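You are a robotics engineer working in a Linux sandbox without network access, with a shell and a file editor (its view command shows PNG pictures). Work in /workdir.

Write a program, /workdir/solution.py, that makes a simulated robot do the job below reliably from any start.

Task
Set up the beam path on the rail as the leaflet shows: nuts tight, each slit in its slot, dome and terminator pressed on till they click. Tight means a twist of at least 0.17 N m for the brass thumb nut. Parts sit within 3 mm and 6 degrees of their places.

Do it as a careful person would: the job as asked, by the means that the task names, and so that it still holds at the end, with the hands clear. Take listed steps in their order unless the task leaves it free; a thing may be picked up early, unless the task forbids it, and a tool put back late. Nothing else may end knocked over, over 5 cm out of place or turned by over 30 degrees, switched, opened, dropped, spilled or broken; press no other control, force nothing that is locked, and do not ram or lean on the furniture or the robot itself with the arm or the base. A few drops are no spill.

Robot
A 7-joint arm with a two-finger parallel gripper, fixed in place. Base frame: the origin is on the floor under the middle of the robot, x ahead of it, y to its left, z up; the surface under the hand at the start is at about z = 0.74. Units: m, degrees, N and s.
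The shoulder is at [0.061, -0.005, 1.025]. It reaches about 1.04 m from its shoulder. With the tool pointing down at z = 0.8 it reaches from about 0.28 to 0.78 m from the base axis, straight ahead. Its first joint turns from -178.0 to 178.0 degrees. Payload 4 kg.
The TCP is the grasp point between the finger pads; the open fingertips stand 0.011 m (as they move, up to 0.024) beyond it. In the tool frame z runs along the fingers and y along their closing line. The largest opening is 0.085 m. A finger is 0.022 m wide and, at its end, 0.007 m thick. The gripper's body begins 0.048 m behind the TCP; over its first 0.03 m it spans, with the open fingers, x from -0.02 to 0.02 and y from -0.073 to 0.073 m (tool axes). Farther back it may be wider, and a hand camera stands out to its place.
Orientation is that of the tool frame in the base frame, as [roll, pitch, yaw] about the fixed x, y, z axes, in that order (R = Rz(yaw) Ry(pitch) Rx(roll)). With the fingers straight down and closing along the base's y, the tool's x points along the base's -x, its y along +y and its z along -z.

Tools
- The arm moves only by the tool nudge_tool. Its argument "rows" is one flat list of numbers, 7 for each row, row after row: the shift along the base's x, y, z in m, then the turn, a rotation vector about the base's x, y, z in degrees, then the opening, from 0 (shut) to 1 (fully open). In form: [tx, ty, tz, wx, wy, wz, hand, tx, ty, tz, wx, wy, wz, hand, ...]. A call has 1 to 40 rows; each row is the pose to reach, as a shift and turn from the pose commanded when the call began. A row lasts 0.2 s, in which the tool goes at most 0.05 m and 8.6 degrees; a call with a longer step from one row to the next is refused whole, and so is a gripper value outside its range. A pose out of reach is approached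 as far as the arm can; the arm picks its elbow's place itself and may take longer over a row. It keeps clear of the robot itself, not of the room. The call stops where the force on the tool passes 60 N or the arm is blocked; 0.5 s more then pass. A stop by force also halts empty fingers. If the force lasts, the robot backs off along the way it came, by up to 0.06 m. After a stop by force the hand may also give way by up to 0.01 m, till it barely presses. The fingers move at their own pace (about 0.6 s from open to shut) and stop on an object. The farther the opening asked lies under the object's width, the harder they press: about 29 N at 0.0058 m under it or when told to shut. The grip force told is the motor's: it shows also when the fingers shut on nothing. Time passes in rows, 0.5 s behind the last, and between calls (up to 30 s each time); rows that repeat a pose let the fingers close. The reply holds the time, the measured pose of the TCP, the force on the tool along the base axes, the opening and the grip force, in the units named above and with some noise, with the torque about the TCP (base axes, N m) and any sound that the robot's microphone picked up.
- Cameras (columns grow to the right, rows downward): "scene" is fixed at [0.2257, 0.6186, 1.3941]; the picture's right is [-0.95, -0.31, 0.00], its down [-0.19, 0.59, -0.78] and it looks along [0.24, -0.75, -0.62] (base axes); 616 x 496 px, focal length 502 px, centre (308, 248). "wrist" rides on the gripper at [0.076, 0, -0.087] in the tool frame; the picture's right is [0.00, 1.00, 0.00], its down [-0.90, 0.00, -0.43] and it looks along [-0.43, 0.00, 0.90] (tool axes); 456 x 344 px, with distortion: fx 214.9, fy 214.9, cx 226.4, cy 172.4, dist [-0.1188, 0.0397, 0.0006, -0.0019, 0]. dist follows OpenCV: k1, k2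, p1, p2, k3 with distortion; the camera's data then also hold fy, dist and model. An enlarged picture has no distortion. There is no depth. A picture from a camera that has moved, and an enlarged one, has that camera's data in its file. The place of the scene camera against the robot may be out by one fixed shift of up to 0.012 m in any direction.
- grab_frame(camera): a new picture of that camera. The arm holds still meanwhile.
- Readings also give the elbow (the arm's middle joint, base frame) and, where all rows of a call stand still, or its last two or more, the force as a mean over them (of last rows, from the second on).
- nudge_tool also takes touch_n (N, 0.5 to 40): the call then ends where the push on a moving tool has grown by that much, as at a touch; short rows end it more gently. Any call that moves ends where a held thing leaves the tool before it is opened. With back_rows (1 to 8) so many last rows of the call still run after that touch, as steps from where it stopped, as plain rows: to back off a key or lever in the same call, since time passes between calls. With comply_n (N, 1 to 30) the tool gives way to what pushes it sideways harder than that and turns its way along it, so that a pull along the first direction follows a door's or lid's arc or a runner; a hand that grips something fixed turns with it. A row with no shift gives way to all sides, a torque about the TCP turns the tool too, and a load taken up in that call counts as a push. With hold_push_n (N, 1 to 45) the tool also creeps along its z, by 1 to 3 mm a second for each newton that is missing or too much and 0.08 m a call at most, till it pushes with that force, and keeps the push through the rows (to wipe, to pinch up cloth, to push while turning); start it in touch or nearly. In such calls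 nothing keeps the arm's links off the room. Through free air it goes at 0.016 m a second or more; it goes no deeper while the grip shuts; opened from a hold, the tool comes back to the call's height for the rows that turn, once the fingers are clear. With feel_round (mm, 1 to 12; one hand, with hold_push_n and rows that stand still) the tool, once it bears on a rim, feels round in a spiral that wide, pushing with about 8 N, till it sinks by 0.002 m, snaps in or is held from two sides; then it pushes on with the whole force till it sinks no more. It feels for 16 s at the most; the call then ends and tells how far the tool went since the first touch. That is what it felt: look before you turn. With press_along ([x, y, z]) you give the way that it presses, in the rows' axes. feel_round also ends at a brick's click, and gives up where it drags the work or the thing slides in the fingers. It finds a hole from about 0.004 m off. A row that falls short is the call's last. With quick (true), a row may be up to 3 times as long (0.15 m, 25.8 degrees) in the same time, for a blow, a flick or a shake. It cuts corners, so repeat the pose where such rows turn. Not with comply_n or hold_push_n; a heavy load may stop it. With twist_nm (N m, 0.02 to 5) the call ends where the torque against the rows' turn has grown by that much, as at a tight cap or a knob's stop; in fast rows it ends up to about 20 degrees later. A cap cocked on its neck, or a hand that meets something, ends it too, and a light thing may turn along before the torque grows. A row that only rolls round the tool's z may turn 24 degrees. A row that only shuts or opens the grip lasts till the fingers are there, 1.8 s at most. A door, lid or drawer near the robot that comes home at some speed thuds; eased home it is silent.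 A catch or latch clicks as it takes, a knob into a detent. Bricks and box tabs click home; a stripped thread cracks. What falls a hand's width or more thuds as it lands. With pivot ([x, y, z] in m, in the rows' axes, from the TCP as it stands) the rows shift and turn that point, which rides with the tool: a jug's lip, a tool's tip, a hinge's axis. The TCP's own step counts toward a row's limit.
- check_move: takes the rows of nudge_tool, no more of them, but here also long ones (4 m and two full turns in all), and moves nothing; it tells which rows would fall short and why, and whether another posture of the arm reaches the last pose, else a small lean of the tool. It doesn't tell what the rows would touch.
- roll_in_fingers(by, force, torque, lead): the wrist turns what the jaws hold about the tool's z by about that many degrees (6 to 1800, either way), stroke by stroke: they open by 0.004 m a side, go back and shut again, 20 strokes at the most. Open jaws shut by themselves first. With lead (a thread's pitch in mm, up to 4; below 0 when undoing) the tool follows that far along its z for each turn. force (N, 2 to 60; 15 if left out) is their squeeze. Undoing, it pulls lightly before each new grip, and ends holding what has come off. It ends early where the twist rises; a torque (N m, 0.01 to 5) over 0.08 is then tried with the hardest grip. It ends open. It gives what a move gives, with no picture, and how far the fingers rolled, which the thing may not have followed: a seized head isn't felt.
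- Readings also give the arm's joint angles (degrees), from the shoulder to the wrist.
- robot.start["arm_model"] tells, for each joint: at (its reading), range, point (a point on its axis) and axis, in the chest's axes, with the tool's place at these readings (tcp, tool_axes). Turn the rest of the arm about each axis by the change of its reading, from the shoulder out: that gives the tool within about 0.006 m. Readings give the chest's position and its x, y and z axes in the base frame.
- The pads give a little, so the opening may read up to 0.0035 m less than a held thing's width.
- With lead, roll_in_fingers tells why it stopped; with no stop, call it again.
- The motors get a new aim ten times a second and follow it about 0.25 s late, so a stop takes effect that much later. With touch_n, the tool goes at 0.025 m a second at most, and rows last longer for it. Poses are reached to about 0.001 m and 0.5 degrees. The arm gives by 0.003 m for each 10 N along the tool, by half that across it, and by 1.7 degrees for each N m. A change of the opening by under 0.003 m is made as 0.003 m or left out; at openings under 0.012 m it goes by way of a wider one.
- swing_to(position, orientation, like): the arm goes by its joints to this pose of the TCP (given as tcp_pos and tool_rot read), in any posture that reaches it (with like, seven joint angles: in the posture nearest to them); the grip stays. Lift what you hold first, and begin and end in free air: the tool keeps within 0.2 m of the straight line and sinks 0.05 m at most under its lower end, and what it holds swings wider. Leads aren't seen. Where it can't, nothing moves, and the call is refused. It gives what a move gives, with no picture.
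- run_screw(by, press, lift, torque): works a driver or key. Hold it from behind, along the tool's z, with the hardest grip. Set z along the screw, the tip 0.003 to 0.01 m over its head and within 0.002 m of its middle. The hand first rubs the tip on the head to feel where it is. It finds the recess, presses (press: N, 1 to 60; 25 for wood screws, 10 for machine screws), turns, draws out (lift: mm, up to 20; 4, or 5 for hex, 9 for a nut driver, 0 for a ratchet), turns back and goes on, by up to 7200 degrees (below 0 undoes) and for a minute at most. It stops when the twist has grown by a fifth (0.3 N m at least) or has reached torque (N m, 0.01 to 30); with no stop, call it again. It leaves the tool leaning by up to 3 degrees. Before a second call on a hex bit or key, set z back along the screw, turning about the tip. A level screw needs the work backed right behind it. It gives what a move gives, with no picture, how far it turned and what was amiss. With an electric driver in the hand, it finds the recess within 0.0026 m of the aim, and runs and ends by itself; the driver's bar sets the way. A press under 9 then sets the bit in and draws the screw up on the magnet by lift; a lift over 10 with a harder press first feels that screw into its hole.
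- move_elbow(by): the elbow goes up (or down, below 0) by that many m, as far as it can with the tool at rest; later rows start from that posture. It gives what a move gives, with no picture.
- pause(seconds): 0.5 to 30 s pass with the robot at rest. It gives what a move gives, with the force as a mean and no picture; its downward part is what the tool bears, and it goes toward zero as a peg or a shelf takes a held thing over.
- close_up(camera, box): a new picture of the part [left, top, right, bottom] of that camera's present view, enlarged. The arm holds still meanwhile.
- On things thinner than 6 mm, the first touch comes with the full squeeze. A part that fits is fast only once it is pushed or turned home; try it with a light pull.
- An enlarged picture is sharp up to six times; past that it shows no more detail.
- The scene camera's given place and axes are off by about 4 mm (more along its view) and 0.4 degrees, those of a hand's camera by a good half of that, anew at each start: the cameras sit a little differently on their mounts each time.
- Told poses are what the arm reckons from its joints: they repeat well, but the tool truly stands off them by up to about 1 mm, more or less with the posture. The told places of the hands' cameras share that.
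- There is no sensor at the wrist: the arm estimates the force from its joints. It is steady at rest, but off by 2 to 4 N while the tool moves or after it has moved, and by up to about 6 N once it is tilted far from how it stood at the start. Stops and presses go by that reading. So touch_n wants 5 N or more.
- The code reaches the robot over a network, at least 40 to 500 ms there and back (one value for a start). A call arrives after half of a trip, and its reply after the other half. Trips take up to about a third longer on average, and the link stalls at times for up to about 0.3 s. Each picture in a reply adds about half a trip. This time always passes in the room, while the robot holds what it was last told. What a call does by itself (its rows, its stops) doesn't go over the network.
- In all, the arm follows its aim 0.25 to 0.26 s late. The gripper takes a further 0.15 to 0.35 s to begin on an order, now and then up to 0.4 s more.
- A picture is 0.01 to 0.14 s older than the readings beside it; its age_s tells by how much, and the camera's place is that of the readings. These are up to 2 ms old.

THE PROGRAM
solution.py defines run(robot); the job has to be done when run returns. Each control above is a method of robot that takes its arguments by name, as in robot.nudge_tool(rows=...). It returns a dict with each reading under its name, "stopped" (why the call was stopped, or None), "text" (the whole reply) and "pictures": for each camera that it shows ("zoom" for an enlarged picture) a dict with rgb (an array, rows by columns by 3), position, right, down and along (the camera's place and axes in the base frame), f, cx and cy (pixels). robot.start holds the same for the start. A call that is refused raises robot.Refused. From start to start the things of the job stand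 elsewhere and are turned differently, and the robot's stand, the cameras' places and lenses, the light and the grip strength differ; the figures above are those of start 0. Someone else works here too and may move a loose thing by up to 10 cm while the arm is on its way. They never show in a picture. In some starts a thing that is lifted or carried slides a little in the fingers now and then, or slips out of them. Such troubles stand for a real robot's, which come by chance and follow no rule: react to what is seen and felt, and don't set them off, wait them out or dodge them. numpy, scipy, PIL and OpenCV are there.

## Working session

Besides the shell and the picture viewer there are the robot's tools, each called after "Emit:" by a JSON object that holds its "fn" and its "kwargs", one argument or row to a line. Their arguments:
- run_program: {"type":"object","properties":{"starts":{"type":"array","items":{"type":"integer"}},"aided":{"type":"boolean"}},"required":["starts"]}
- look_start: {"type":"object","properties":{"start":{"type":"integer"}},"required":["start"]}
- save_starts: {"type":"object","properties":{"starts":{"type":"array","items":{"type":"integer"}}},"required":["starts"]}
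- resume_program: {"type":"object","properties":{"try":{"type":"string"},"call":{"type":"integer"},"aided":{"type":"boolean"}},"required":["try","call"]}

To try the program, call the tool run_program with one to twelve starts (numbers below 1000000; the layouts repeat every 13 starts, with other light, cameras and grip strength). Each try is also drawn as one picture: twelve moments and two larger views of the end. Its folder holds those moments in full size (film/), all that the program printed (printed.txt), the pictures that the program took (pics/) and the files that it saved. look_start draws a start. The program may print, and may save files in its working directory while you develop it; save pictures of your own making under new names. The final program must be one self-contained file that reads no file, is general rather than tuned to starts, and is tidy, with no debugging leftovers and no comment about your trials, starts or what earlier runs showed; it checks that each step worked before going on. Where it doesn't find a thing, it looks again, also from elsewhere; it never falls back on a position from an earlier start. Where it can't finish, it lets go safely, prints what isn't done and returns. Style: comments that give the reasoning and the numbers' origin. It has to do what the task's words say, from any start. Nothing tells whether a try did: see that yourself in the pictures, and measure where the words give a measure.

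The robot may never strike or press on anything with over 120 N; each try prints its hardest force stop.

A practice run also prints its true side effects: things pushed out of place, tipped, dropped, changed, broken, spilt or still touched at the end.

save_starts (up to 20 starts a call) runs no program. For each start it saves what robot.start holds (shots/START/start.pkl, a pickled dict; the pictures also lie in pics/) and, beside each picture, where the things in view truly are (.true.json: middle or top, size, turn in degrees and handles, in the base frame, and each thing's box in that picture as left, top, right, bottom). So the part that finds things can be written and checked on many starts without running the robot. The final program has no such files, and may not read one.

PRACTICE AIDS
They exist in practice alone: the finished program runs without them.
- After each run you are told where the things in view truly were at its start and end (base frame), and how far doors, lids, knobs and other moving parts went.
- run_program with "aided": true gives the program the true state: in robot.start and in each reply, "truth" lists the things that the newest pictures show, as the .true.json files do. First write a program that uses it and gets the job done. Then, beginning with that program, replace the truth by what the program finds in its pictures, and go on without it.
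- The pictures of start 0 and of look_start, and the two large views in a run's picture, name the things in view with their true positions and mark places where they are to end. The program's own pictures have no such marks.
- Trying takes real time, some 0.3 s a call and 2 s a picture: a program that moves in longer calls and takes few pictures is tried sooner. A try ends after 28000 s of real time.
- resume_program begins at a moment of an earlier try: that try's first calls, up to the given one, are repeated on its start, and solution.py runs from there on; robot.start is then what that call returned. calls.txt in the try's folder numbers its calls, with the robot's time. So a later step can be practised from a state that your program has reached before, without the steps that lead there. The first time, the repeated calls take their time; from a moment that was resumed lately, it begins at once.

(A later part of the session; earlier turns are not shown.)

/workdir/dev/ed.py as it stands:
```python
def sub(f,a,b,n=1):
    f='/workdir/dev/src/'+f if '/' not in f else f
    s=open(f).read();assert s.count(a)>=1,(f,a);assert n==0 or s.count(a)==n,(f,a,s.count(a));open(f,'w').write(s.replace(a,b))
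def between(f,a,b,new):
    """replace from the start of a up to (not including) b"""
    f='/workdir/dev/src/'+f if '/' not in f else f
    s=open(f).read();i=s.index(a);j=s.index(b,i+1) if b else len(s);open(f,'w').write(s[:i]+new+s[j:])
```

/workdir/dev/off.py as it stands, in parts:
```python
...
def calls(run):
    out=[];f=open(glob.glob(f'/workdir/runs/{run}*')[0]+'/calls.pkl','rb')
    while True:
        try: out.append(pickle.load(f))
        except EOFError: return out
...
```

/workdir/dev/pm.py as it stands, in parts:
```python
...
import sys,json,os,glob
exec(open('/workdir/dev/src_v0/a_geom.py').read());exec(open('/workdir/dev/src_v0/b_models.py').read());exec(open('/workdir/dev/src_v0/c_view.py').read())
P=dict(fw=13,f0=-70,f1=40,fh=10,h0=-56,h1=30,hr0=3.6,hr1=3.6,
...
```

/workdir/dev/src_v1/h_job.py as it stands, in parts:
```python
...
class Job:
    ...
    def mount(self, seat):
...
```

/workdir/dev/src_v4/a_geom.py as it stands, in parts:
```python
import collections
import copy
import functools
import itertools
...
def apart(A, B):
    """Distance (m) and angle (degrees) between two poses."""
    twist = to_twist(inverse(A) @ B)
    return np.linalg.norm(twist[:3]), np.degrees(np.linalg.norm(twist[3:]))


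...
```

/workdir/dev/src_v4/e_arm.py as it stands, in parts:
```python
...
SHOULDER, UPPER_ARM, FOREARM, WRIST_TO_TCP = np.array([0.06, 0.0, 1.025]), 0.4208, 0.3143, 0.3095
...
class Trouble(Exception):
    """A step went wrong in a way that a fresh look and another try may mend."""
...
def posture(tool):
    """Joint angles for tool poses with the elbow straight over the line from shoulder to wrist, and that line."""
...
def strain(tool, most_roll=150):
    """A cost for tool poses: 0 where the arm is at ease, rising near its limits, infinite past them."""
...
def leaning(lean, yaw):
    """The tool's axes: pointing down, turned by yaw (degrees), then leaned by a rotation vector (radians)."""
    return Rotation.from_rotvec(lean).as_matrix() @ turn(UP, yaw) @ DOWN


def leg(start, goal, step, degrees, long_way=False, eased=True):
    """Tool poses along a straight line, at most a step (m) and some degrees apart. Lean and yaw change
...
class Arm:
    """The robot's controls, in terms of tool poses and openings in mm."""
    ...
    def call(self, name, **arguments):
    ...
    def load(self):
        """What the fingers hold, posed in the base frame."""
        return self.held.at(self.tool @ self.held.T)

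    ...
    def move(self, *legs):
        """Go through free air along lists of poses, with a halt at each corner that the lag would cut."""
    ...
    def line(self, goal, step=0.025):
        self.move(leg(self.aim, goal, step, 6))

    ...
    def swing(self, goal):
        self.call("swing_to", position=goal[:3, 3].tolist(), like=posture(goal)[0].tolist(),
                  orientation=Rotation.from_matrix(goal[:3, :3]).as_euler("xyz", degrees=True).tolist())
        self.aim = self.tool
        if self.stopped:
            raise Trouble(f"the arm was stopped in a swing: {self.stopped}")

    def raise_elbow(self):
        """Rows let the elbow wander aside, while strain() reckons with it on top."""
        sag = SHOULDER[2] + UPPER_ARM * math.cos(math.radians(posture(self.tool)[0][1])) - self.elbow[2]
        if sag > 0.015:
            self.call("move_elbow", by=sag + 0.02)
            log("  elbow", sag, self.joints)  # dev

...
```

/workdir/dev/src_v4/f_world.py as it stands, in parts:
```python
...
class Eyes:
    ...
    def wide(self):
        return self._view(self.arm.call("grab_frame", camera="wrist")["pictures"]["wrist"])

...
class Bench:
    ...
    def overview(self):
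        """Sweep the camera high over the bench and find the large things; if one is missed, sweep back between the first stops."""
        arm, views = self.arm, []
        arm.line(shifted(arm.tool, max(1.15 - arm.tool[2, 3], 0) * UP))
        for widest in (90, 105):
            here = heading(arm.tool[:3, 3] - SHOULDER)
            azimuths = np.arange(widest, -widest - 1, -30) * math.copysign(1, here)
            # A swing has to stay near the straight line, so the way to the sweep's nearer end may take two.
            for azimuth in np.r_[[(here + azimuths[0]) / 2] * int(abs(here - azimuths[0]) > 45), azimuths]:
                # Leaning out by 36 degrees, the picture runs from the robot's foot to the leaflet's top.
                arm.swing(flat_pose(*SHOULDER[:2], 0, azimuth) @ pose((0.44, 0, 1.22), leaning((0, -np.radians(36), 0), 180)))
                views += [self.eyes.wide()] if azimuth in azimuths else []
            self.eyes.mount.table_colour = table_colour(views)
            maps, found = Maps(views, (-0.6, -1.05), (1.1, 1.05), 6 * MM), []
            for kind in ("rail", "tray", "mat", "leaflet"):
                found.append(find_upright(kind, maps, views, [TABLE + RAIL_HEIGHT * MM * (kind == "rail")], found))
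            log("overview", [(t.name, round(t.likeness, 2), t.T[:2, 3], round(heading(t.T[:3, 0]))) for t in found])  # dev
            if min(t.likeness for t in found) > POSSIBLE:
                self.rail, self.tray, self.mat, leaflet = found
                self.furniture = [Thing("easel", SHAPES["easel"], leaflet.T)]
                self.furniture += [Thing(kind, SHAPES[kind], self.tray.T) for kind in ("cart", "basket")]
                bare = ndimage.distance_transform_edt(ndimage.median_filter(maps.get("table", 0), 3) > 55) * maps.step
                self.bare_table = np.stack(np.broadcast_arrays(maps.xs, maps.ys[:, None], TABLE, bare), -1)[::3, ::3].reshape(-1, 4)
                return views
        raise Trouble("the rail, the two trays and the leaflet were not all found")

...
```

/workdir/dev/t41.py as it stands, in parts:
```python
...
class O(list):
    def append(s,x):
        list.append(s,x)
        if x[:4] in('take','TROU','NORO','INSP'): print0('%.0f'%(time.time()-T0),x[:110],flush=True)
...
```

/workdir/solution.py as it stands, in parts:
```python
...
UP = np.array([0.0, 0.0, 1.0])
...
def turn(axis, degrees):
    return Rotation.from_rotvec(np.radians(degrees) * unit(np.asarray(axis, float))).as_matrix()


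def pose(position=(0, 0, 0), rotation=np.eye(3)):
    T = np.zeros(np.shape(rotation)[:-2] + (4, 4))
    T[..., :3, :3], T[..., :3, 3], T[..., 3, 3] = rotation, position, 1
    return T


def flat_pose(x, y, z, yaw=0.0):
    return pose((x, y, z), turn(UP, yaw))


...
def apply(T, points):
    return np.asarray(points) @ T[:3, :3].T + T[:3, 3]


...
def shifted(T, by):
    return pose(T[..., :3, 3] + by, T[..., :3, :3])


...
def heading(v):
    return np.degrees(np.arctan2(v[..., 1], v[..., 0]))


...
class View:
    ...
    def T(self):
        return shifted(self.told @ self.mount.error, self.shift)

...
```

Emit:
{"fn": "run_program", "kwargs": {
  "starts": [52,54,59]
}}

```text
start 52: the program ran to its end; ended at 31 s after 21 calls; force stops 0; side effects: none; picture: runs/018_start52/film.png
truly, at the start (base frame, m): alignment rail middle [0.577, -0.126, 0.788], turned -94.0 degrees; silver slit holder middle [0.43, 0.26, 0.772], turned -90.0 degrees; sample stage middle [0.439, 0.157, 0.762], turned -90.0 degrees; teal slit holder middle [0.58, 0.26, 0.772], turned -90.0 degrees; strip detector middle [0.58, 0.156, 0.783], turned -90.0 degrees; brass scatter screen middle [0.523, 0.208, 0.774], turned -90.0 degrees; orange foil cassette middle [0.573, -0.379, 0.763], turned 19.0 degrees; red divergence slit middle [0.59, -0.487, 0.755], turned -125.0 degrees; yellow beam mask middle [0.502, -0.559, 0.771], turned -111.0 degrees; blue guard slit middle [0.651, -0.422, 0.763], turned -134.0 degrees; green receiving slit middle [0.549, -0.564, 0.771], turned -172.0 degrees; white beta filter middle [0.609, -0.435, 0.763], turned 134.0 degrees; purple attenuator middle [0.477, -0.49, 0.774], turned -90.0 degrees; orange foil cassette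 middle [0.477, -0.45, 0.774], turned -90.0 degrees; pink powder mount middle [0.441, -0.355, 0.751], turned -71.0 degrees; brass thumb nut middle [0.331, -0.424, 0.749], turned -72.0 degrees
truly, at the end (base frame, m): alignment rail middle [0.577, -0.126, 0.788], turned -94.0 degrees; silver slit holder middle [0.43, 0.26, 0.772], turned -90.0 degrees; sample stage middle [0.439, 0.157, 0.762], turned -90.0 degrees; teal slit holder middle [0.58, 0.26, 0.772], turned -90.0 degrees; strip detector middle [0.58, 0.156, 0.783], turned -90.0 degrees; brass scatter screen middle [0.523, 0.208, 0.774], turned -90.0 degrees; orange foil cassette middle [0.573, -0.379, 0.763], turned 19.0 degrees; red divergence slit middle [0.59, -0.487, 0.755], turned -125.0 degrees; yellow beam mask middle [0.502, -0.559, 0.771], turned -111.0 degrees; blue guard slit middle [0.651, -0.422, 0.763], turned -134.0 degrees; green receiving slit middle [0.549, -0.564, 0.771], turned -172.0 degrees; white beta filter middle [0.609, -0.435, 0.763], turned 134.0 degrees; purple attenuator middle [0.477, -0.49, 0.774], turned -90.0 degrees; orange foil cassette middle [0.477, -0.45, 0.774], turned -90.0 degrees; pink powder mount middle [0.441, -0.355, 0.751], turned -71.0 degrees; brass thumb nut middle [0.331, -0.424, 0.749], turned -72.0 degrees
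Stopped: swing_to was refused: it found no way there; nothing moved.
Not done: the silver part on the rail.
Not done: the stage part on the rail.
Not done: the teal part on the rail.
Not done: the detector part on the rail.
Not done: the nut part on the silver.
Not done: the nut part on the stage.
Not done: the nut part on the teal.
Not done: the nut part on the detector.
Not done: the orange part on the silver.
Not done: the red part on the silver.
Not done: the yellow part on the silver.
Not done: the blue part on the silver.
Not done: the green part on the teal.
Not done: the white part on the teal.
Not done: the purple part on the teal.
Not done: the orange part on the teal.
Not done: the powder part on the stage.
Not done: the dome part on the rail.
Not done: the screen part on the stage.
Not done: the terminator part on the detector.

start 54: the program ran to its end; ended at 29 s after 21 calls; force stops 0; side effects: none; picture: runs/018_start54/film.png
truly, at the start (base frame, m): alignment rail middle [0.504, -0.11, 0.788], turned -92.0 degrees; silver slit holder middle [0.382, 0.267, 0.772], turned -86.0 degrees; sample stage middle [0.399, 0.165, 0.762], turned -86.0 degrees; teal slit holder middle [0.532, 0.279, 0.772], turned -86.0 degrees; strip detector middle [0.539, 0.175, 0.783], turned -86.0 degrees; brass scatter screen middle [0.479, 0.222, 0.774], turned -86.0 degrees; orange foil cassette middle [0.603, -0.416, 0.763], turned -80.0 degrees; red divergence slit middle [0.562, -0.469, 0.763], turned 86.0 degrees; yellow beam mask middle [0.283, -0.357, 0.763], turned 117.0 degrees; blue guard slit middle [0.504, -0.374, 0.771], turned 35.0 degrees; green receiving slit middle [0.383, -0.565, 0.771], turned -66.0 degrees; white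 beta filter middle [0.549, -0.496, 0.763], turned 78.0 degrees; purple attenuator middle [0.538, -0.432, 0.763], turned 161.0 degrees; orange foil cassette middle [0.427, -0.45, 0.774], turned -90.0 degrees; pink powder mount middle [0.376, -0.387, 0.755], turned 165.0 degrees; brass thumb nut middle [0.293, -0.394, 0.755], turned -85.0 degrees
truly, at the end (base frame, m): alignment rail middle [0.504, -0.11, 0.788], turned -92.0 degrees; silver slit holder middle [0.382, 0.267, 0.772], turned -86.0 degrees; sample stage middle [0.399, 0.165, 0.762], turned -86.0 degrees; teal slit holder middle [0.532, 0.279, 0.772], turned -86.0 degrees; strip detector middle [0.539, 0.175, 0.783], turned -86.0 degrees; brass scatter screen middle [0.479, 0.222, 0.774], turned -86.0 degrees; orange foil cassette middle [0.603, -0.416, 0.763], turned -80.0 degrees; red divergence slit middle [0.562, -0.469, 0.763], turned 86.0 degrees; yellow beam mask middle [0.283, -0.357, 0.763], turned 117.0 degrees; blue guard slit middle [0.504, -0.374, 0.771], turned 35.0 degrees; green receiving slit middle [0.383, -0.565, 0.771], turned -66.0 degrees; white beta filter middle [0.549, -0.496, 0.763], turned 78.0 degrees; purple attenuator middle [0.538, -0.432, 0.763], turned 161.0 degrees; orange foil cassette middle [0.427, -0.45, 0.774], turned -90.0 degrees; pink powder mount middle [0.376, -0.387, 0.755], turned 165.0 degrees; brass thumb nut middle [0.293, -0.394, 0.755], turned -85.0 degrees
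Stopped: swing_to was refused: it found no way there; nothing moved.
Not done: the silver part on the rail.
Not done: the stage part on the rail.
Not done: the teal part on the rail.
Not done: the detector part on the rail.
Not done: the nut part on the silver.
Not done: the nut part on the stage.
Not done: the nut part on the teal.
Not done: the nut part on the detector.
Not done: the orange part on the silver.
Not done: the red part on the silver.
Not done: the yellow part on the silver.
Not done: the blue part on the silver.
Not done: the green part on the teal.
Not done: the white part on the teal.
Not done: the purple part on the teal.
Not done: the orange part on the teal.
Not done: the powder part on the stage.
Not done: the dome part on the rail.
Not done: the screen part on the stage.
Not done: the terminator part on the detector.

start 59: the program ran to its end; ended at 33 s after 21 calls; force stops 0; side effects: none; picture: runs/018_start59/film.png
truly, at the start (base frame, m): alignment rail middle [0.449, 0.438, 0.788], turned -41.0 degrees; silver slit holder middle [0.077, 0.606, 0.772], turned -47.0 degrees; sample stage middle [0.153, 0.537, 0.762], turned -47.0 degrees; teal slit holder middle [0.187, 0.708, 0.772], turned -47.0 degrees; strip detector middle [0.257, 0.632, 0.783], turned -47.0 degrees; brass scatter screen middle [0.18, 0.631, 0.774], turned -47.0 degrees; orange foil cassette middle [0.548, 0.198, 0.755], turned -136.0 degrees; red divergence slit middle [0.733, 0.231, 0.763], turned -52.0 degrees; yellow beam mask middle [0.763, 0.056, 0.744], turned -48.0 degrees; blue guard slit middle [0.631, 0.193, 0.774], turned -45.0 degrees; green receiving slit middle [0.589, -0.022, 0.771], turned -52.0 degrees; white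 beta filter middle [0.685, 0.228, 0.763], turned 157.0 degrees; purple attenuator middle [0.624, 0.119, 0.773], turned 122.0 degrees; orange foil cassette middle [0.722, 0.275, 0.763], turned 106.0 degrees; pink powder mount middle [0.555, 0.11, 0.755], turned -45.0 degrees; brass thumb nut middle [0.502, 0.132, 0.749], turned 85.0 degrees
truly, at the end (base frame, m): alignment rail middle [0.449, 0.438, 0.788], turned -41.0 degrees; silver slit holder middle [0.077, 0.606, 0.772], turned -47.0 degrees; sample stage middle [0.153, 0.537, 0.762], turned -47.0 degrees; teal slit holder middle [0.187, 0.708, 0.772], turned -47.0 degrees; strip detector middle [0.257, 0.632, 0.783], turned -47.0 degrees; brass scatter screen middle [0.18, 0.631, 0.774], turned -47.0 degrees; orange foil cassette middle [0.548, 0.198, 0.755], turned -136.0 degrees; red divergence slit middle [0.733, 0.231, 0.763], turned -52.0 degrees; yellow beam mask middle [0.763, 0.056, 0.744], turned -48.0 degrees; blue guard slit middle [0.631, 0.193, 0.774], turned -45.0 degrees; green receiving slit middle [0.589, -0.022, 0.771], turned -52.0 degrees; white beta filter middle [0.685, 0.228, 0.763], turned 157.0 degrees; purple attenuator middle [0.624, 0.119, 0.773], turned 122.0 degrees; orange foil cassette middle [0.722, 0.275, 0.763], turned 106.0 degrees; pink powder mount middle [0.555, 0.11, 0.755], turned -45.0 degrees; brass thumb nut middle [0.502, 0.132, 0.749], turned 85.0 degrees
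Stopped: swing_to was refused: it found no way there; nothing moved.
Not done: the silver part on the rail.
Not done: the stage part on the rail.
Not done: the teal part on the rail.
Not done: the detector part on the rail.
Not done: the nut part on the silver.
Not done: the nut part on the stage.
Not done: the nut part on the teal.
Not done: the nut part on the detector.
Not done: the orange part on the silver.
Not done: the red part on the silver.
Not done: the yellow part on the silver.
Not done: the blue part on the silver.
Not done: the green part on the teal.
Not done: the white part on the teal.
Not done: the purple part on the teal.
Not done: the orange part on the teal.
Not done: the powder part on the stage.
Not done: the dome part on the rail.
Not done: the screen part on the stage.
Not done: the terminator part on the detector.
```

```bash
cd /workdir && cat runs/018_start52/log.txt; cut -c1-420 runs/018_start52/calls.log | head -12; echo; grep swing runs/017_start39/calls.log | cut -c1-330 | head -8
```

```text
[14 23s] REFUSED swing_to it found no way there; nothing moved
[15 24s] REFUSED swing_to it found no way there; nothing moved
[16 25s] REFUSED swing_to it found no way there; nothing moved
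[18 26s] END
1 nudge_tool {'rows': 4} | clock: 1.5 ; tcp_pos: [0.4248, -0.1749, 1.1498] ; tool_rot: [-179.9, 0.1, 179.9] ; force: [0.3, 1.1, 0.5] ; moment: [-0.25, 0.13, -0.05] ; grip_width: 0.0851 ; grasp_force: 0.1 ; joint angles: [-0.9, 13.2, 33.8, 74.1, -7.3, 94.8, -146.7] ; elbow: [0.1589, -0.008, 1.4341] ; joints allow a turn about the tool's z of: [30.0, -330.0] ; chest position: [0.0, -0.0002, 1.0246] ; chest axes: [[1.0,
2 swing_to {'position': [0.294, -0.372, 1.22], 'like': [-57.807, -7.504, -0.0, 92.357, -0.0, 59.147, -0.0], 'orientation': [-180.0, -36.0, -57.807]} | clock: 9.8 ; tcp_pos: [0.2946, -0.3725, 1.2197] ; tool_rot: [179.8, -36.0, -57.8] ; force: [1.0, 2.4, 0.0] ; moment: [-0.33, -0.07, -0.11] ; grip_width: 0.0851 ; grasp_force: 0.0 ; joint angles: [-55.5, -7.6, 1.9, 92.4, 0.7, 59.1, -0.6] ; elbow: [0.0238, 0.0421, 1.4418
3 swing_to {'position': [0.06, -0.44, 1.22], 'like': [-90.0, -7.504, -0.0, 92.357, 0.0, 59.147, -0.0], 'orientation': [-180.0, -36.0, -90.0]} | clock: 12.2 ; tcp_pos: [0.0592, -0.4397, 1.2201] ; tool_rot: [-179.8, -36.0, -90.0] ; force: [0.2, 2.5, 0.4] ; moment: [-0.25, -0.13, 0.14] ; grip_width: 0.0851 ; grasp_force: 0.1 ; joint angles: [-87.6, -7.6, 2.5, 92.4, 0.0, 59.2, 0.2] ; elbow: [0.052, 0.0552, 1.442] ; chest
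4 grab_frame {'camera': 'wrist'} | 
5 swing_to {'position': [0.28, -0.381, 1.22], 'like': [-60.0, -7.504, -0.0, 92.357, -0.0, 59.147, -0.0], 'orientation': [-180.0, -36.0, -60.0]} | clock: 14.9 ; tcp_pos: [0.2804, -0.3806, 1.2205] ; tool_rot: [179.6, -36.0, -59.9] ; force: [0.2, 1.1, -0.5] ; moment: [-0.21, -0.08, 0.11] ; grip_width: 0.0851 ; grasp_force: 0.1 ; joint angles: [-61.7, -7.5, -1.6, 92.2, 0.1, 59.3, 0.0] ; elbow: [0.0289, 0.0462, 1.442] ; c
6 grab_frame {'camera': 'wrist'} | 
7 swing_to {'position': [0.441, -0.22, 1.22], 'like': [-30.0, -7.504, -0.0, 92.357, 0.0, 59.147, -0.0], 'orientation': [-180.0, -36.0, -30.0]} | clock: 17.8 ; tcp_pos: [0.4412, -0.2199, 1.22] ; tool_rot: [179.6, -35.9, -29.7] ; force: [0.0, 1.1, -1.1] ; moment: [-0.37, -0.31, 0.0] ; grip_width: 0.0851 ; grasp_force: 0.1 ; joint angles: [-29.0, -7.5, 0.9, 92.3, 0.5, 59.3, -0.1] ; elbow: [0.01, 0.022, 1.4421] ; chest p
8 grab_frame {'camera': 'wrist'} | 
9 swing_to {'position': [0.5, 0.0, 1.22], 'like': [0.0, -7.504, -0.0, 92.357, -0.0, 59.147, -0.0], 'orientation': [-180.0, -36.0, -0.0]} | clock: 20.5 ; tcp_pos: [0.5, 0.001, 1.2194] ; tool_rot: [179.8, -36.1, 0.1] ; force: [-0.3, 0.7, 0.3] ; moment: [-0.21, -0.02, -0.06] ; grip_width: 0.0851 ; grasp_force: 0.0 ; joint angles: [-0.6, -7.5, -0.6, 92.5, 0.1, 59.0, 0.1] ; elbow: [0.0051, -0.005, 1.4421] ; chest position
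10 grab_frame {'camera': 'wrist'} | 
11 swing_to {'position': [0.441, 0.22, 1.22], 'like': [30.0, -7.504, -0.0, 92.357, -0.0, 59.147, -0.0], 'orientation': [-180.0, -36.0, 30.0]} | clock: 23.1 ; tcp_pos: [0.4406, 0.2199, 1.22] ; tool_rot: [179.9, -36.2, 30.2] ; force: [-0.7, -1.0, -0.6] ; moment: [0.11, -0.19, -0.02] ; grip_width: 0.0851 ; grasp_force: 0.0 ; joint angles: [28.9, -7.7, -0.6, 92.6, -0.5, 58.9, 0.8] ; elbow: [0.013, -0.0321, 1.4419] ; ches
12 grab_frame {'camera': 'wrist'} | 

2 swing_to {'position': [0.28, -0.381, 1.22], 'like': [-60.0, -7.504, -0.0, 92.357, -0.0, 59.147, -0.0], 'orientation': [-180.0, -36.0, -60.0]} | clock: 8.7 ; tcp_pos: [0.2804, -0.381, 1.2204] ; tool_rot: [179.9, -35.8, -60.1] ; force: [1.0, 1.7, -1.3] ; moment: [-0.36, 0.02, -0.3] ; grip_width: 0.0852 ; grasp_force: 0.0 ; joint
4 swing_to {'position': [0.441, -0.22, 1.22], 'like': [-30.0, -7.504, -0.0, 92.357, 0.0, 59.147, -0.0], 'orientation': [-180.0, -36.0, -30.0]} | clock: 11.2 ; tcp_pos: [0.441, -0.2192, 1.2202] ; tool_rot: [180.0, -36.2, -30.0] ; force: [0.0, 1.9, -3.5] ; moment: [-0.56, -0.2, -0.18] ; grip_width: 0.0852 ; grasp_force: 0.0 ; join
6 swing_to {'position': [0.5, 0.0, 1.22], 'like': [0.0, -7.504, -0.0, 92.357, -0.0, 59.147, -0.0], 'orientation': [-180.0, -36.0, -0.0]} | clock: 13.7 ; tcp_pos: [0.5, 0.0002, 1.2203] ; tool_rot: [179.9, -36.0, 0.0] ; force: [2.2, -0.2, -3.7] ; moment: [0.11, -0.05, 0.2] ; grip_width: 0.0852 ; grasp_force: 0.0 ; joint angles: [0
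8 swing_to {'position': [0.441, 0.22, 1.22], 'like': [30.0, -7.504, -0.0, 92.357, -0.0, 59.147, -0.0], 'orientation': [-180.0, -36.0, 30.0]} | clock: 16.3 ; tcp_pos: [0.4412, 0.2203, 1.2201] ; tool_rot: [179.8, -35.9, 29.9] ; force: [-0.9, 2.1, -5.2] ; moment: [0.11, -0.54, -0.05] ; grip_width: 0.0852 ; grasp_force: 0.0 ; joint 
10 swing_to {'position': [0.28, 0.381, 1.22], 'like': [60.0, -7.504, -0.0, 92.357, -0.0, 59.147, -0.0], 'orientation': [-180.0, -36.0, 60.0]} | clock: 18.7 ; tcp_pos: [0.2798, 0.3815, 1.2205] ; tool_rot: [179.9, -36.1, 59.9] ; force: [2.3, 1.0, -2.9] ; moment: [0.31, 0.13, 0.11] ; grip_width: 0.0852 ; grasp_force: 0.0 ; joint an
```

```bash
cd /workdir && cut -c1-380 runs/018_start52/calls.log | tail -n +13; cut -c1-200 runs/018_start52/calls.txt | tail -12; cut -c1-200 runs/018_start54/calls.txt | tail -10;  cut -c1-200 runs/018_start59/calls.txt | tail -10; grep -h swing runs/017_start4[123]/calls.log | cut -c1-150 | head -20
```

```text
13 swing_to {'position': [0.28, 0.381, 1.22], 'like': [60.0, -7.504, -0.0, 92.357, -0.0, 59.147, -0.0], 'orientation': [-180.0, -36.0, 60.0]} | clock: 25.8 ; tcp_pos: [0.2796, 0.3808, 1.2201] ; tool_rot: [179.9, -36.3, 60.0] ; force: [0.7, -0.2, 0.3] ; moment: [-0.03, -0.02, -0.04] ; grip_width: 0.0851 ; grasp_force: 0.0 ; joint angles: [58.5, -7.7, -1.2, 92.6, -0.2, 58.8, 0.2]
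14 grab_frame {'camera': 'wrist'} | 
15 nudge_tool {'rows': 1} | clock: 27.5 ; tcp_pos: [0.2802, 0.3807, 1.22] ; tool_rot: [180.0, -36.3, 59.9] ; force: [0.6, -0.1, 0.2] ; mean force: [0.55, -0.24, 0.09] ; moment: [-0.04, -0.04, -0.04] ; grip_width: 0.0851 ; grasp_force: 0.0 ; joint angles: [58.4, -7.7, -1.1, 92.6, -0.3, 58.8, 0.3] ; elbow: [0.035, -0.051, 1.4419] ; joints allow a turn about the tool's z of: [180.
16 nudge_tool {'rows': 1} | clock: 28.7 ; tcp_pos: [0.2802, 0.3807, 1.22] ; tool_rot: [180.0, -36.3, 59.9] ; force: [0.7, -0.3, 0.1] ; moment: [-0.01, -0.02, -0.02] ; grip_width: 0.0851 ; grasp_force: 0.0 ; joint angles: [58.4, -7.7, -1.1, 92.6, -0.3, 58.8, 0.3] ; elbow: [0.035, -0.051, 1.4419] ; joints allow a turn about the tool's z of: [180.0, -180.0] ; chest position: [0.0,
17 nudge_tool {'rows': 2} | clock: 30.2 ; tcp_pos: [0.2808, 0.3806, 1.2296] ; tool_rot: [-180.0, -36.3, 59.8] ; force: [0.2, -0.5, -0.1] ; moment: [0.06, 0.08, 0.02] ; grip_width: 0.0851 ; grasp_force: 0.0 ; joint angles: [58.3, -7.5, -1.1, 90.8, -0.4, 60.5, 0.5] ; elbow: [0.0359, -0.0501, 1.442] ; joints allow a turn about the tool's z of: [180.0, -180.0] ; chest position: [0.
18 nudge_tool {'rows': 1} | clock: 31.1 ; tcp_pos: [0.2802, 0.3807, 1.2294] ; tool_rot: [180.0, -36.3, 59.9] ; force: [0.2, -0.5, -0.1] ; mean force: [0.16, -0.51, 0.03] ; moment: [0.05, 0.07, -0.01] ; grip_width: 0.0851 ; grasp_force: 0.1 ; joint angles: [58.3, -7.6, -1.2, 90.8, -0.3, 60.5, 0.4] ; elbow: [0.035, -0.0501, 1.442] ; joints allow a turn about the tool's z of: [180
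7 17.8 s swing_to
8 18.1 s grab_frame
9 20.5 s swing_to
10 20.8 s grab_frame
11 23.1 s swing_to
12 23.4 s grab_frame
13 25.8 s swing_to
14 26.1 s grab_frame
15 27.5 s nudge_tool
16 28.7 s nudge_tool
17 30.2 s nudge_tool
18 31.1 s nudge_tool
9 19.9 s swing_to
10 20.1 s grab_frame
11 22.2 s swing_to
12 22.5 s grab_frame
13 24.7 s swing_to
14 24.8 s grab_frame
15 25.8 s nudge_tool
16 26.8 s nudge_tool
17 28.0 s nudge_tool
18 28.8 s nudge_tool
9 22.2 s swing_to
10 22.5 s grab_frame
11 24.9 s swing_to
12 25.1 s grab_frame
13 27.6 s swing_to
14 27.9 s grab_frame
15 29.3 s nudge_tool
16 30.6 s nudge_tool
17 32.1 s nudge_tool
18 33.0 s nudge_tool
2 swing_to {'position': [0.28, -0.381, 1.22], 'like': [-60.0, -7.504, -0.0, 92.357, -0.0, 59.147, -0.0], 'orientation': [-180.0, -36.0, -60.0]} | cloc
4 swing_to {'position': [0.441, -0.22, 1.22], 'like': [-30.0, -7.504, -0.0, 92.357, 0.0, 59.147, -0.0], 'orientation': [-180.0, -36.0, -30.0]} | clock
6 swing_to {'position': [0.5, 0.0, 1.22], 'like': [0.0, -7.504, -0.0, 92.357, -0.0, 59.147, -0.0], 'orientation': [-180.0, -36.0, -0.0]} | clock: 14.2
8 swing_to {'position': [0.441, 0.22, 1.22], 'like': [30.0, -7.504, -0.0, 92.357, -0.0, 59.147, -0.0], 'orientation': [-180.0, -36.0, 30.0]} | clock: 
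10 swing_to {'position': [0.28, 0.381, 1.22], 'like': [60.0, -7.504, -0.0, 92.357, -0.0, 59.147, -0.0], 'orientation': [-180.0, -36.0, 60.0]} | clock:
2 swing_to {'position': [0.28, 0.381, 1.22], 'like': [60.0, -7.504, -0.0, 92.357, -0.0, 59.147, -0.0], 'orientation': [-180.0, -36.0, 60.0]} | clock: 
4 swing_to {'position': [0.441, 0.22, 1.22], 'like': [30.0, -7.504, -0.0, 92.357, -0.0, 59.147, -0.0], 'orientation': [-180.0, -36.0, 30.0]} | clock: 
6 swing_to {'position': [0.5, 0.0, 1.22], 'like': [0.0, -7.504, -0.0, 92.357, -0.0, 59.147, -0.0], 'orientation': [-180.0, -36.0, -0.0]} | clock: 15.0
8 swing_to {'position': [0.441, -0.22, 1.22], 'like': [-30.0, -7.504, -0.0, 92.357, 0.0, 59.147, -0.0], 'orientation': [-180.0, -36.0, -30.0]} | clock
10 swing_to {'position': [0.28, -0.381, 1.22], 'like': [-60.0, -7.504, -0.0, 92.357, -0.0, 59.147, -0.0], 'orientation': [-180.0, -36.0, -60.0]} | clo
2 swing_to {'position': [0.28, -0.381, 1.22], 'like': [-60.0, -7.504, -0.0, 92.357, -0.0, 59.147, -0.0], 'orientation': [-180.0, -36.0, -60.0]} | cloc
4 swing_to {'position': [0.441, -0.22, 1.22], 'like': [-30.0, -7.504, -0.0, 92.357, 0.0, 59.147, -0.0], 'orientation': [-180.0, -36.0, -30.0]} | clock
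6 swing_to {'position': [0.5, 0.0, 1.22], 'like': [0.0, -7.504, -0.0, 92.357, -0.0, 59.147, -0.0], 'orientation': [-180.0, -36.0, -0.0]} | clock: 13.9
8 swing_to {'position': [0.441, 0.22, 1.22], 'like': [30.0, -7.504, -0.0, 92.357, -0.0, 59.147, -0.0], 'orientation': [-180.0, -36.0, 30.0]} | clock: 
10 swing_to {'position': [0.28, 0.381, 1.22], 'like': [60.0, -7.504, -0.0, 92.357, -0.0, 59.147, -0.0], 'orientation': [-180.0, -36.0, 60.0]} | clock:
```

View /workdir/runs/018_start52/film.png

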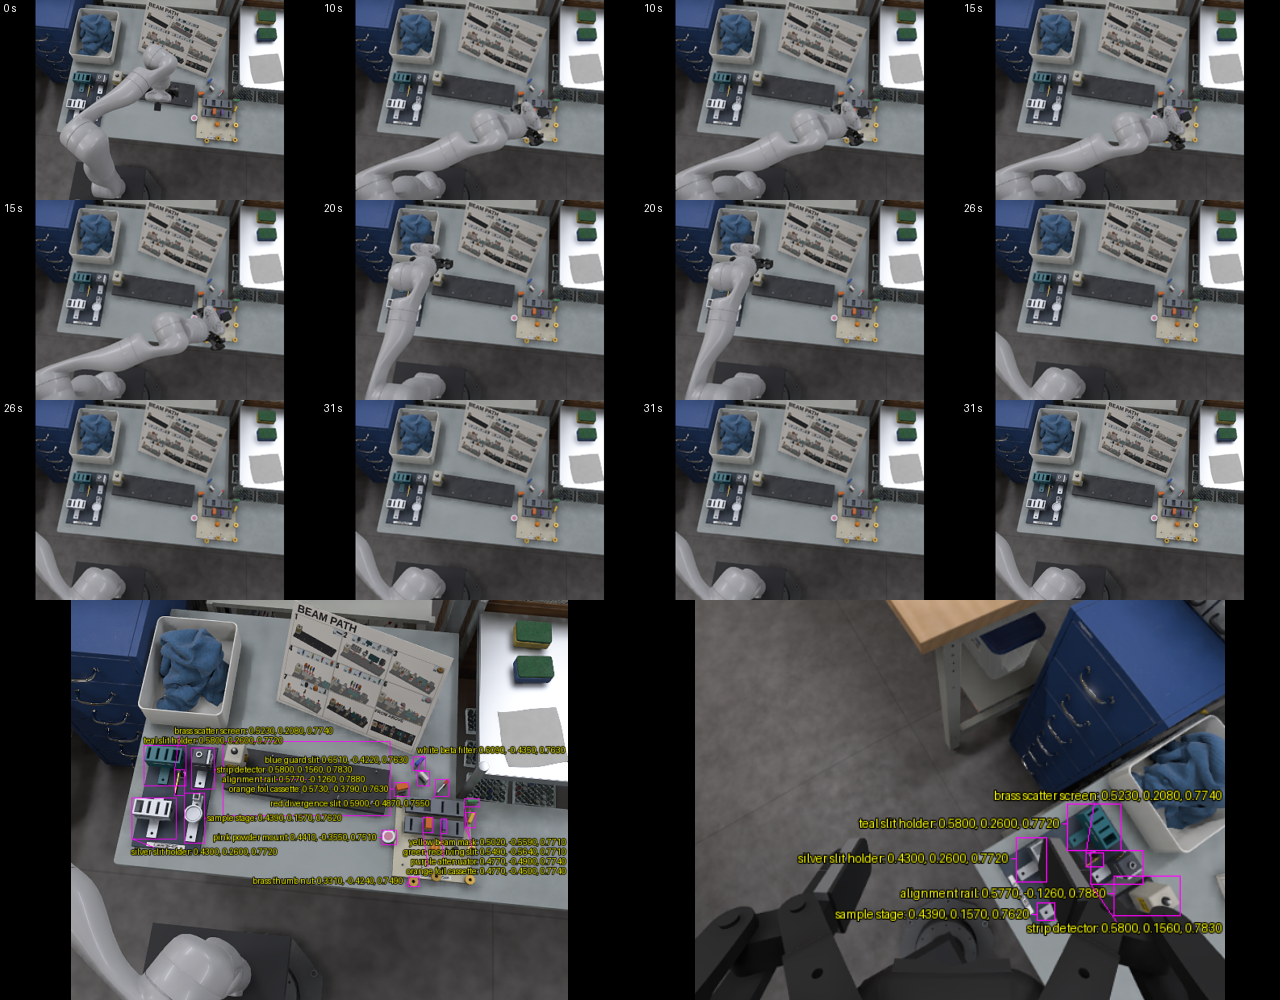

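```bash
cd /workdir && python3 - <<'E'
import pickle,numpy as np,glob
for L in range(13):
    s=pickle.load(open(f'shots/{L}/start.pkl','rb'));p=np.array(s['pictures']['scene']['position']);print(L,p.round(2),'az',np.degrees(np.arctan2(p[1],p[0]-.06)).round(),'r',np.hypot(p[0]-.06,p[1]).round(2),np.round(s['pictures']['scene']['along'],2))
for d in sorted(glob.glob('runs/018*')):
    s=pickle.load(open(d+'/calls.pkl','rb'))[2];print(d,np.round(s['pictures']['scene']['position'],2))
E
ls dev/bench; grep -l "REFUSED" runs/*/log.txt | head -20; grep -h "swing_to" runs/0{0,1}*/calls.log 2>/dev/null| grep -o "'like': \[[-0-9.]*" | sort | uniq -c | sort -k3 -n | awk '{print $1,$3}' | tr '\n' ' '
```

```text
0 [0.23 0.62 1.39] az 75.0 r 0.64 [ 0.24 -0.75 -0.62]
1 [0.34 0.04 1.85] az 9.0 r 0.29 [ 0.06  0.33 -0.94]
2 [0.15 0.15 1.79] az 59.0 r 0.18 [ 0.26 -0.26 -0.93]
3 [ 0.31 -0.31  1.85] az -51.0 r 0.4 [ 0.14  0.06 -0.99]
4 [0.24 0.06 1.82] az 19.0 r 0.2 [ 0.25 -0.18 -0.95]
5 [ 0.16 -0.08  2.17] az -38.0 r 0.12 [ 0.21 -0.13 -0.97]
6 [ 0.16 -0.32  2.15] az -73.0 r 0.33 [ 0.18  0.08 -0.98]
7 [0.14 0.44 1.83] az 80.0 r 0.44 [ 0.21 -0.13 -0.97]
8 [ 0.39 -0.09  1.86] az -16.0 r 0.34 [ 0.19 -0.08 -0.98]
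9 [ 0.25 -0.12  1.87] az -34.0 r 0.22 [ 0.18 -0.14 -0.97]
10 [ 0.23 -0.37  1.81] az -66.0 r 0.41 [ 0.2   0.2  -0.96]
11 [ 0.16 -0.63  2.09] az -81.0 r 0.64 [ 0.22  0.3  -0.93]
12 [-0.   -0.35  2.14] az -100.0 r 0.36 [ 0.23  0.1  -0.97]
runs/018_start52 [ 0.05 -0.21  2.13]
runs/018_start54 [0.13 0.01 1.82]
runs/018_start59 [0.28 0.2  1.85]
L00_005_start0.pkl
L00_010_start0.pkl
L00_017_start39.pkl
L01_005_start1.pkl
L01_016_start27.pkl
L02_006_start2.pkl
L02_016_start28.pkl
L02_017_start41.pkl
L03_006_start3.pkl
L03_016_start29.pkl
L03_017_start42.pkl
L04_006_start4.pkl
L04_016_start30.pkl
L04_017_start43.pkl
L05_006_start5.pkl
L06_006_start6.pkl
L06_017_start45.pkl
L07_005_start7.pkl
L08_006_start8.pkl
L09_006_start9.pkl
L10_006_start10.pkl
L11_006_start11.pkl
L12_006_start12.pkl
runs/017_start40/log.txt
runs/017_start44/log.txt
runs/018_start52/log.txt
runs/018_start54/log.txt
runs/018_start59/log.txt
1 [-120.0 1 [-48.56 1 [-51.267 1 [-57.807 1 [90.0 4 [-90.0 15 [-30.0 15 [0.0 15 [30.0 17 [-60.0 17 [60.0 
```

```bash
cd /workdir && grep -H "REFUSED\|overview" runs/017_start4[04]/log.txt | cut -c1-250; grep -H "'like': \[\(90\|-120\)" runs/*/calls.log | cut -c1-420; python3 - <<'E'
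import pickle
for d in ('runs/018_start52','runs/017_start40','runs/017_start44'):
  f=open(d+'/calls.pkl','rb');prev=None
  try:
    while True:
        c=pickle.load(f)
        if isinstance(c[2],str): print(d,c[1],c[2],'from',prev['tcp_pos'],prev['joint angles'])
        elif 'tcp_pos' in c[2]: prev=c[2]
  except Exception as e: pass
E
```

```text
runs/017_start40/log.txt:[11 24s] overview [('rail', 0.27, array([0.471, 0.524]), -41), ('tray', 0.44, array([0.616, 0.163]), 45), ('mat', 0.25, array([0.162, 0.679]), 44), ('leaflet', 0.17, array([0.769, 0.616]), -150)]
runs/017_start40/log.txt:[15 38s] overview [('rail', 0.27, array([0.471, 0.524]), -41), ('tray', 0.44, array([0.616, 0.163]), 45), ('mat', 0.25, array([0.162, 0.679]), 44), ('leaflet', 0.17, array([0.769, 0.616]), -150)]
runs/017_start40/log.txt:[15 41s] REFUSED swing_to it found no way there; nothing moved
runs/017_start44/log.txt:[11 24s] overview [('rail', 0.47, array([ 0.521, -0.211]), 146), ('tray', 0.43, array([ 0.448, -0.519]), 0), ('mat', 0.37, array([0.501, 0.169]), 2), ('leaflet', 0.21, array([ 0.94 , -0.132]), 170)]
runs/017_start44/log.txt:[13 29s] REFUSED swing_to it found no way there; nothing moved
runs/017_start40/calls.log:14 swing_to {'position': [-0.16, -0.381, 1.22], 'like': [-120.0, -7.504, -0.0, 92.357, -0.0, 59.147, -0.0], 'orientation': [-180.0, -36.0, -120.0]} | clock: 30.0 ; tcp_pos: [-0.1606, -0.3809, 1.2205] ; tool_rot: [-179.8, -36.0, -120.2] ; force: [-0.3, -0.2, 0.5] ; moment: [0.19, -0.15, 0.02] ; grip_width: 0.085 ; grasp_force: 0.1 ; joint angles: [-115.4, -7.7, 4.2, 92.4, 0.7, 59.2, -0.5] ; 
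runs/017_start44/calls.log:12 swing_to {'position': [0.06, 0.44, 1.22], 'like': [90.0, -7.504, -0.0, 92.357, -0.0, 59.147, -0.0], 'orientation': [-180.0, -36.0, 90.0]} | clock: 27.5 ; tcp_pos: [0.0589, 0.44, 1.2198] ; tool_rot: [179.9, -35.8, 90.0] ; force: [-0.7, 0.0, -1.0] ; moment: [0.08, 0.13, 0.14] ; grip_width: 0.0852 ; grasp_force: 0.1 ; joint angles: [86.4, -7.3, -3.1, 92.0, -0.7, 59.5, 0.5] ; elbow: [0.0621,
runs/018_start52 {'position': [0.06000000000069125, 0.4400000000000001, 1.2200000000000002], 'like': [89.99999999990999, -7.503704279948779, -0.0, 92.3570621419826, -5.465789270836809e-16, 59.14664213811757, -1.8002548553351616e-10], 'orientation': [-179.9999999998692, -35.999999999999986, 89.99999999968746]} it found no way there; nothing moved from [0.2796, 0.3808, 1.2201] [58.5, -7.7, -1.2, 92.6, -0.2, 58.8, 0.2]
runs/018_start52 {'position': [0.06000000000069125, 0.4400000000000001, 1.2200000000000002], 'like': [89.99999999990999, -7.503704279948779, -0.0, 92.3570621419826, -5.465789270836809e-16, 59.14664213811757, -1.8002548553351616e-10], 'orientation': [-179.9999999998692, -35.999999999999986, 89.99999999968746]} it found no way there; nothing moved from [0.2802, 0.3807, 1.22] [58.4, -7.7, -1.1, 92.6, -0.3, 58.8, 0.3]
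runs/018_start52 {'position': [0.06000000000069125, 0.4400000000000001, 1.2200000000000002], 'like': [89.99999999990999, -7.503704279948779, -0.0, 92.3570621419826, -5.465789270836809e-16, 59.14664213811757, -1.8002548553351616e-10], 'orientation': [-179.9999999998692, -35.999999999999986, 89.99999999968746]} it found no way there; nothing moved from [0.2802, 0.3807, 1.22] [58.4, -7.7, -1.1, 92.6, -0.3, 58.8, 0.3]
runs/017_start40 {'position': [0.06000000000069125, 0.4400000000000001, 1.2200000000000002], 'like': [89.99999999990999, -7.503704279948779, -0.0, 92.3570621419826, -5.465789270836809e-16, 59.14664213811757, -1.8002548553351616e-10], 'orientation': [-179.9999999998692, -35.999999999999986, 89.99999999968746]} it found no way there; nothing moved from [-0.1606, -0.3809, 1.2205] [-115.4, -7.7, 4.2, 92.4, 0.7, 59.2, -0.5]
runs/017_start44 {'position': [-0.1599999999992017, 0.3810511776656139, 1.22], 'like': [119.99999999987998, -7.503704279948797, -0.0, 92.35706214198265, 3.704855994372258e-15, 59.14664213811755, -1.8003276573848455e-10], 'orientation': [-179.9999999998692, -35.999999999999986, 119.99999999965743]} it found no way there; nothing moved from [0.0589, 0.44, 1.2198] [86.4, -7.3, -3.1, 92.0, -0.7, 59.5, 0.5]
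```

```bash
cd /workdir && export OMP_NUM_THREADS=1 OPENBLAS_NUM_THREADS=1 && python3 - <<'E'
exec(open('dev/ed.py').read())
between('e_arm.py','    def swing(self','    def raise_elbow','''    def unwind(self):
        """Roll the last joint to the middle of its range; it counts against the tool's z."""
        self.move([self.aim @ flat_pose(0, 0, 0, angle) for angle in np.linspace(0, self.joints[6], 14)])

''')
between('f_world.py','''        for widest in (90, 105):''','''            self.eyes.mount.table_colour''','''        arm.unwind()
        for widest in (90, 105):
            here = heading(arm.tool[:3, 3] - SHOULDER)
            for azimuth in np.arange(widest, -widest - 1, -30) * math.copysign(1, here):
                # Leaning out by 36 degrees, the picture runs from the robot's foot to the leaflet's top.
                place = apply(flat_pose(*SHOULDER[:2], 0, np.clip(azimuth, -60, 60)), (0.44, 0, 1.22))
                arm.line(pose(place, turn(UP, azimuth) @ leaning((0, -np.radians(36), 0), 180)), 0.04)
                arm.raise_elbow()
                views.append(self.eyes.wide())
''')
E
python3 dev/build.py dev dev/full.py; cat > /tmp/t.py <<'E'
__name__='x';exec(open('/workdir/solution.py').read())
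import pickle
for L in range(13):
    s=pickle.load(open(f'/workdir/shots/{L}/start.pkl','rb'));a=Arm(type('R',(),{'start':s}));T=shifted(a.tool,max(1.15-a.tool[2,3],0)*UP)@flat_pose(0,0,0,a.joints[6])
    here=heading(T[:3,3]-SHOULDER);o=[]
    for az in np.arange(90,-91,-30)*math.copysign(1,here):
        G=pose(apply(flat_pose(*SHOULDER[:2],0,np.clip(az,-60,60)),(.44,0,1.22)),turn(UP,az)@leaning((0,-np.radians(36),0),180));P=np.array(leg(T,G,.04,6));T=G
        o.append((len(P),strain(P,168).max().round(1),int(np.abs(posture(P)[0][:,6]).max())))
    print(L,a.tool[:3,3],a.joints,round(here),[tuple(map(float,x)) for x in o[:2]],max(x[1] for x in o))
E
python3 /tmp/t.py
```

```text
2488 lines
0 [ 0.474 -0.14   0.999] [  10.8   23.    42.7   92.1  -16.2   71.4 -145.2] -19 [(23.0, 0.0, 51.0), (13.0, 0.0, 50.0)] 0.0
1 [ 0.528 -0.13   1.008] [  11.1   29.5   43.8   81.3  -20.5   77.2 -146.5] -16 [(24.0, 0.0, 51.0), (13.0, 0.0, 50.0)] 0.0
2 [ 0.132 -0.44   1.057] [-80.1  19.    1.2  81.4  -0.4  79.7 -98.7] -81 [(12.0, 0.0, 51.0), (13.0, 0.0, 50.0)] 0.0
3 [ 0.262 -0.377  1.075] [ -62.    16.2   -0.1   82.     0.1   81.9 -118. ] -62 [(17.0, 0.0, 51.0), (13.0, 0.0, 50.0)] 0.0
4 [ 0.207 -0.365  1.   ] [ -68.3   14.3   -0.2   98.7    0.    67.  -111.8] -68 [(15.0, 0.0, 51.0), (13.0, 0.0, 50.0)] 0.0
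5 [ 0.48  -0.028  1.091] [-48.4  33.6 -79.9  79.3  33.   93.3 152.6] -4 [(39.0, 0.0, 51.0), (13.0, 0.0, 50.0)] 0.0
6 [ 0.359 -0.288  1.06 ] [ -42.2   14.6    2.6   86.9   -0.9   78.5 -135. ] -44 [(21.0, 0.0, 51.0), (13.0, 0.0, 50.0)] 0.0
7 [0.479 0.008 1.043] [130.5 -45.2  84.1  90.2  45.1  94.  135.1] 1 [(21.0, 0.0, 51.0), (13.0, 0.0, 50.0)] 0.0
8 [ 0.257 -0.382  1.054] [ -62.7   16.8    0.4   85.    -0.1   78.2 -116.8] -63 [(16.0, 0.0, 51.0), (13.0, 0.0, 50.0)] 0.0
9 [ 0.491 -0.19   1.005] [   0.8   26.5   38.5   84.6  -16.8   74.7 -140.8] -24 [(22.0, 0.0, 51.0), (13.0, 0.0, 50.0)] 0.0
10 [ 0.151 -0.435  1.079] [-61.7  18.6  24.1  79.1  -7.6  83.8 -94.5] -78 [(11.0, 0.0, 51.0), (13.0, 0.0, 50.0)] 0.0
11 [ 0.234 -0.396  1.077] [ -64.3   16.6    3.    81.    -0.8   82.3 -112.7] -66 [(15.0, 0.0, 51.0), (13.0, 0.0, 50.0)] 0.0
12 [ 0.292 -0.356  1.064] [ -56.8   15.8    0.3   84.5   -0.1   79.6 -122.6] -57 [(18.0, 0.0, 51.0), (13.0, 0.0, 50.0)] 0.0
```

```bash
cd /workdir && export OMP_NUM_THREADS=1 OPENBLAS_NUM_THREADS=1 && python3 - <<'E'
exec(open('dev/ed.py').read())
between('e_arm.py','    def unwind(self','    def raise_elbow','''    def swing(self, goals):
        """Get into the posture that posture() reckons with, at the first of some poses that the arm finds a way to."""
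        for goal in goals:
            with contextlib.suppress(Trouble):
                self.call("swing_to", position=goal[:3, 3].tolist(), like=posture(goal)[0].tolist(),
                          orientation=Rotation.from_matrix(goal[:3, :3]).as_euler("xyz", degrees=True).tolist())
                self.aim = self.tool
                if not self.stopped:
                    return
        raise Trouble("the arm found no way to its working posture")

''')
between('f_world.py','''        arm, views = self.arm, []
        arm.line(shifted''','''            self.eyes.mount.table_colour''','''        def lookout(azimuth):
            """Leaning out by 36 degrees, the picture runs from the robot's foot to the leaflet's top."""
            place = apply(flat_pose(*SHOULDER[:2], 0, np.clip(azimuth, -60, 60)), (0.44, 0, 1.22))
            return pose(place, turn(UP, azimuth) @ leaning((0, -np.radians(36), 0), 180))

        arm, views = self.arm, []
        arm.line(shifted(arm.tool, max(1.15 - arm.tool[2, 3], 0) * UP))
        arm.swing(sorted(map(lookout, range(-60, 61, 15)), key=lambda goal: apart(goal, arm.tool)[0]))
        for widest in (90, 105):
            for azimuth in np.arange(widest, -widest - 1, -30) * math.copysign(1, arm.tool[1, 3]):
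                arm.line(lookout(azimuth), 0.04)
                arm.raise_elbow()
                views.append(self.eyes.wide())
''')
sub('a_geom.py','import collections\n','import collections\nimport contextlib\n')
E
head -24 dev/src/a_geom.py; python3 dev/build.py dev dev/full.py
```

```text
import collections
import contextlib
import copy
import functools
import itertools
import math

import cv2
import numpy as np
from scipy import linalg, ndimage
from scipy.sparse.csgraph import dijkstra
from scipy.spatial import ConvexHull
from scipy.spatial.transform import Rotation

MM = 0.001
UP = np.array([0.0, 0.0, 1.0])


# ------------------------------------------------------------------ poses (4 x 4, metres)

def unit(v):
    return v / (np.linalg.norm(v, axis=-1, keepdims=True) + 1e-12)


2498 lines
```

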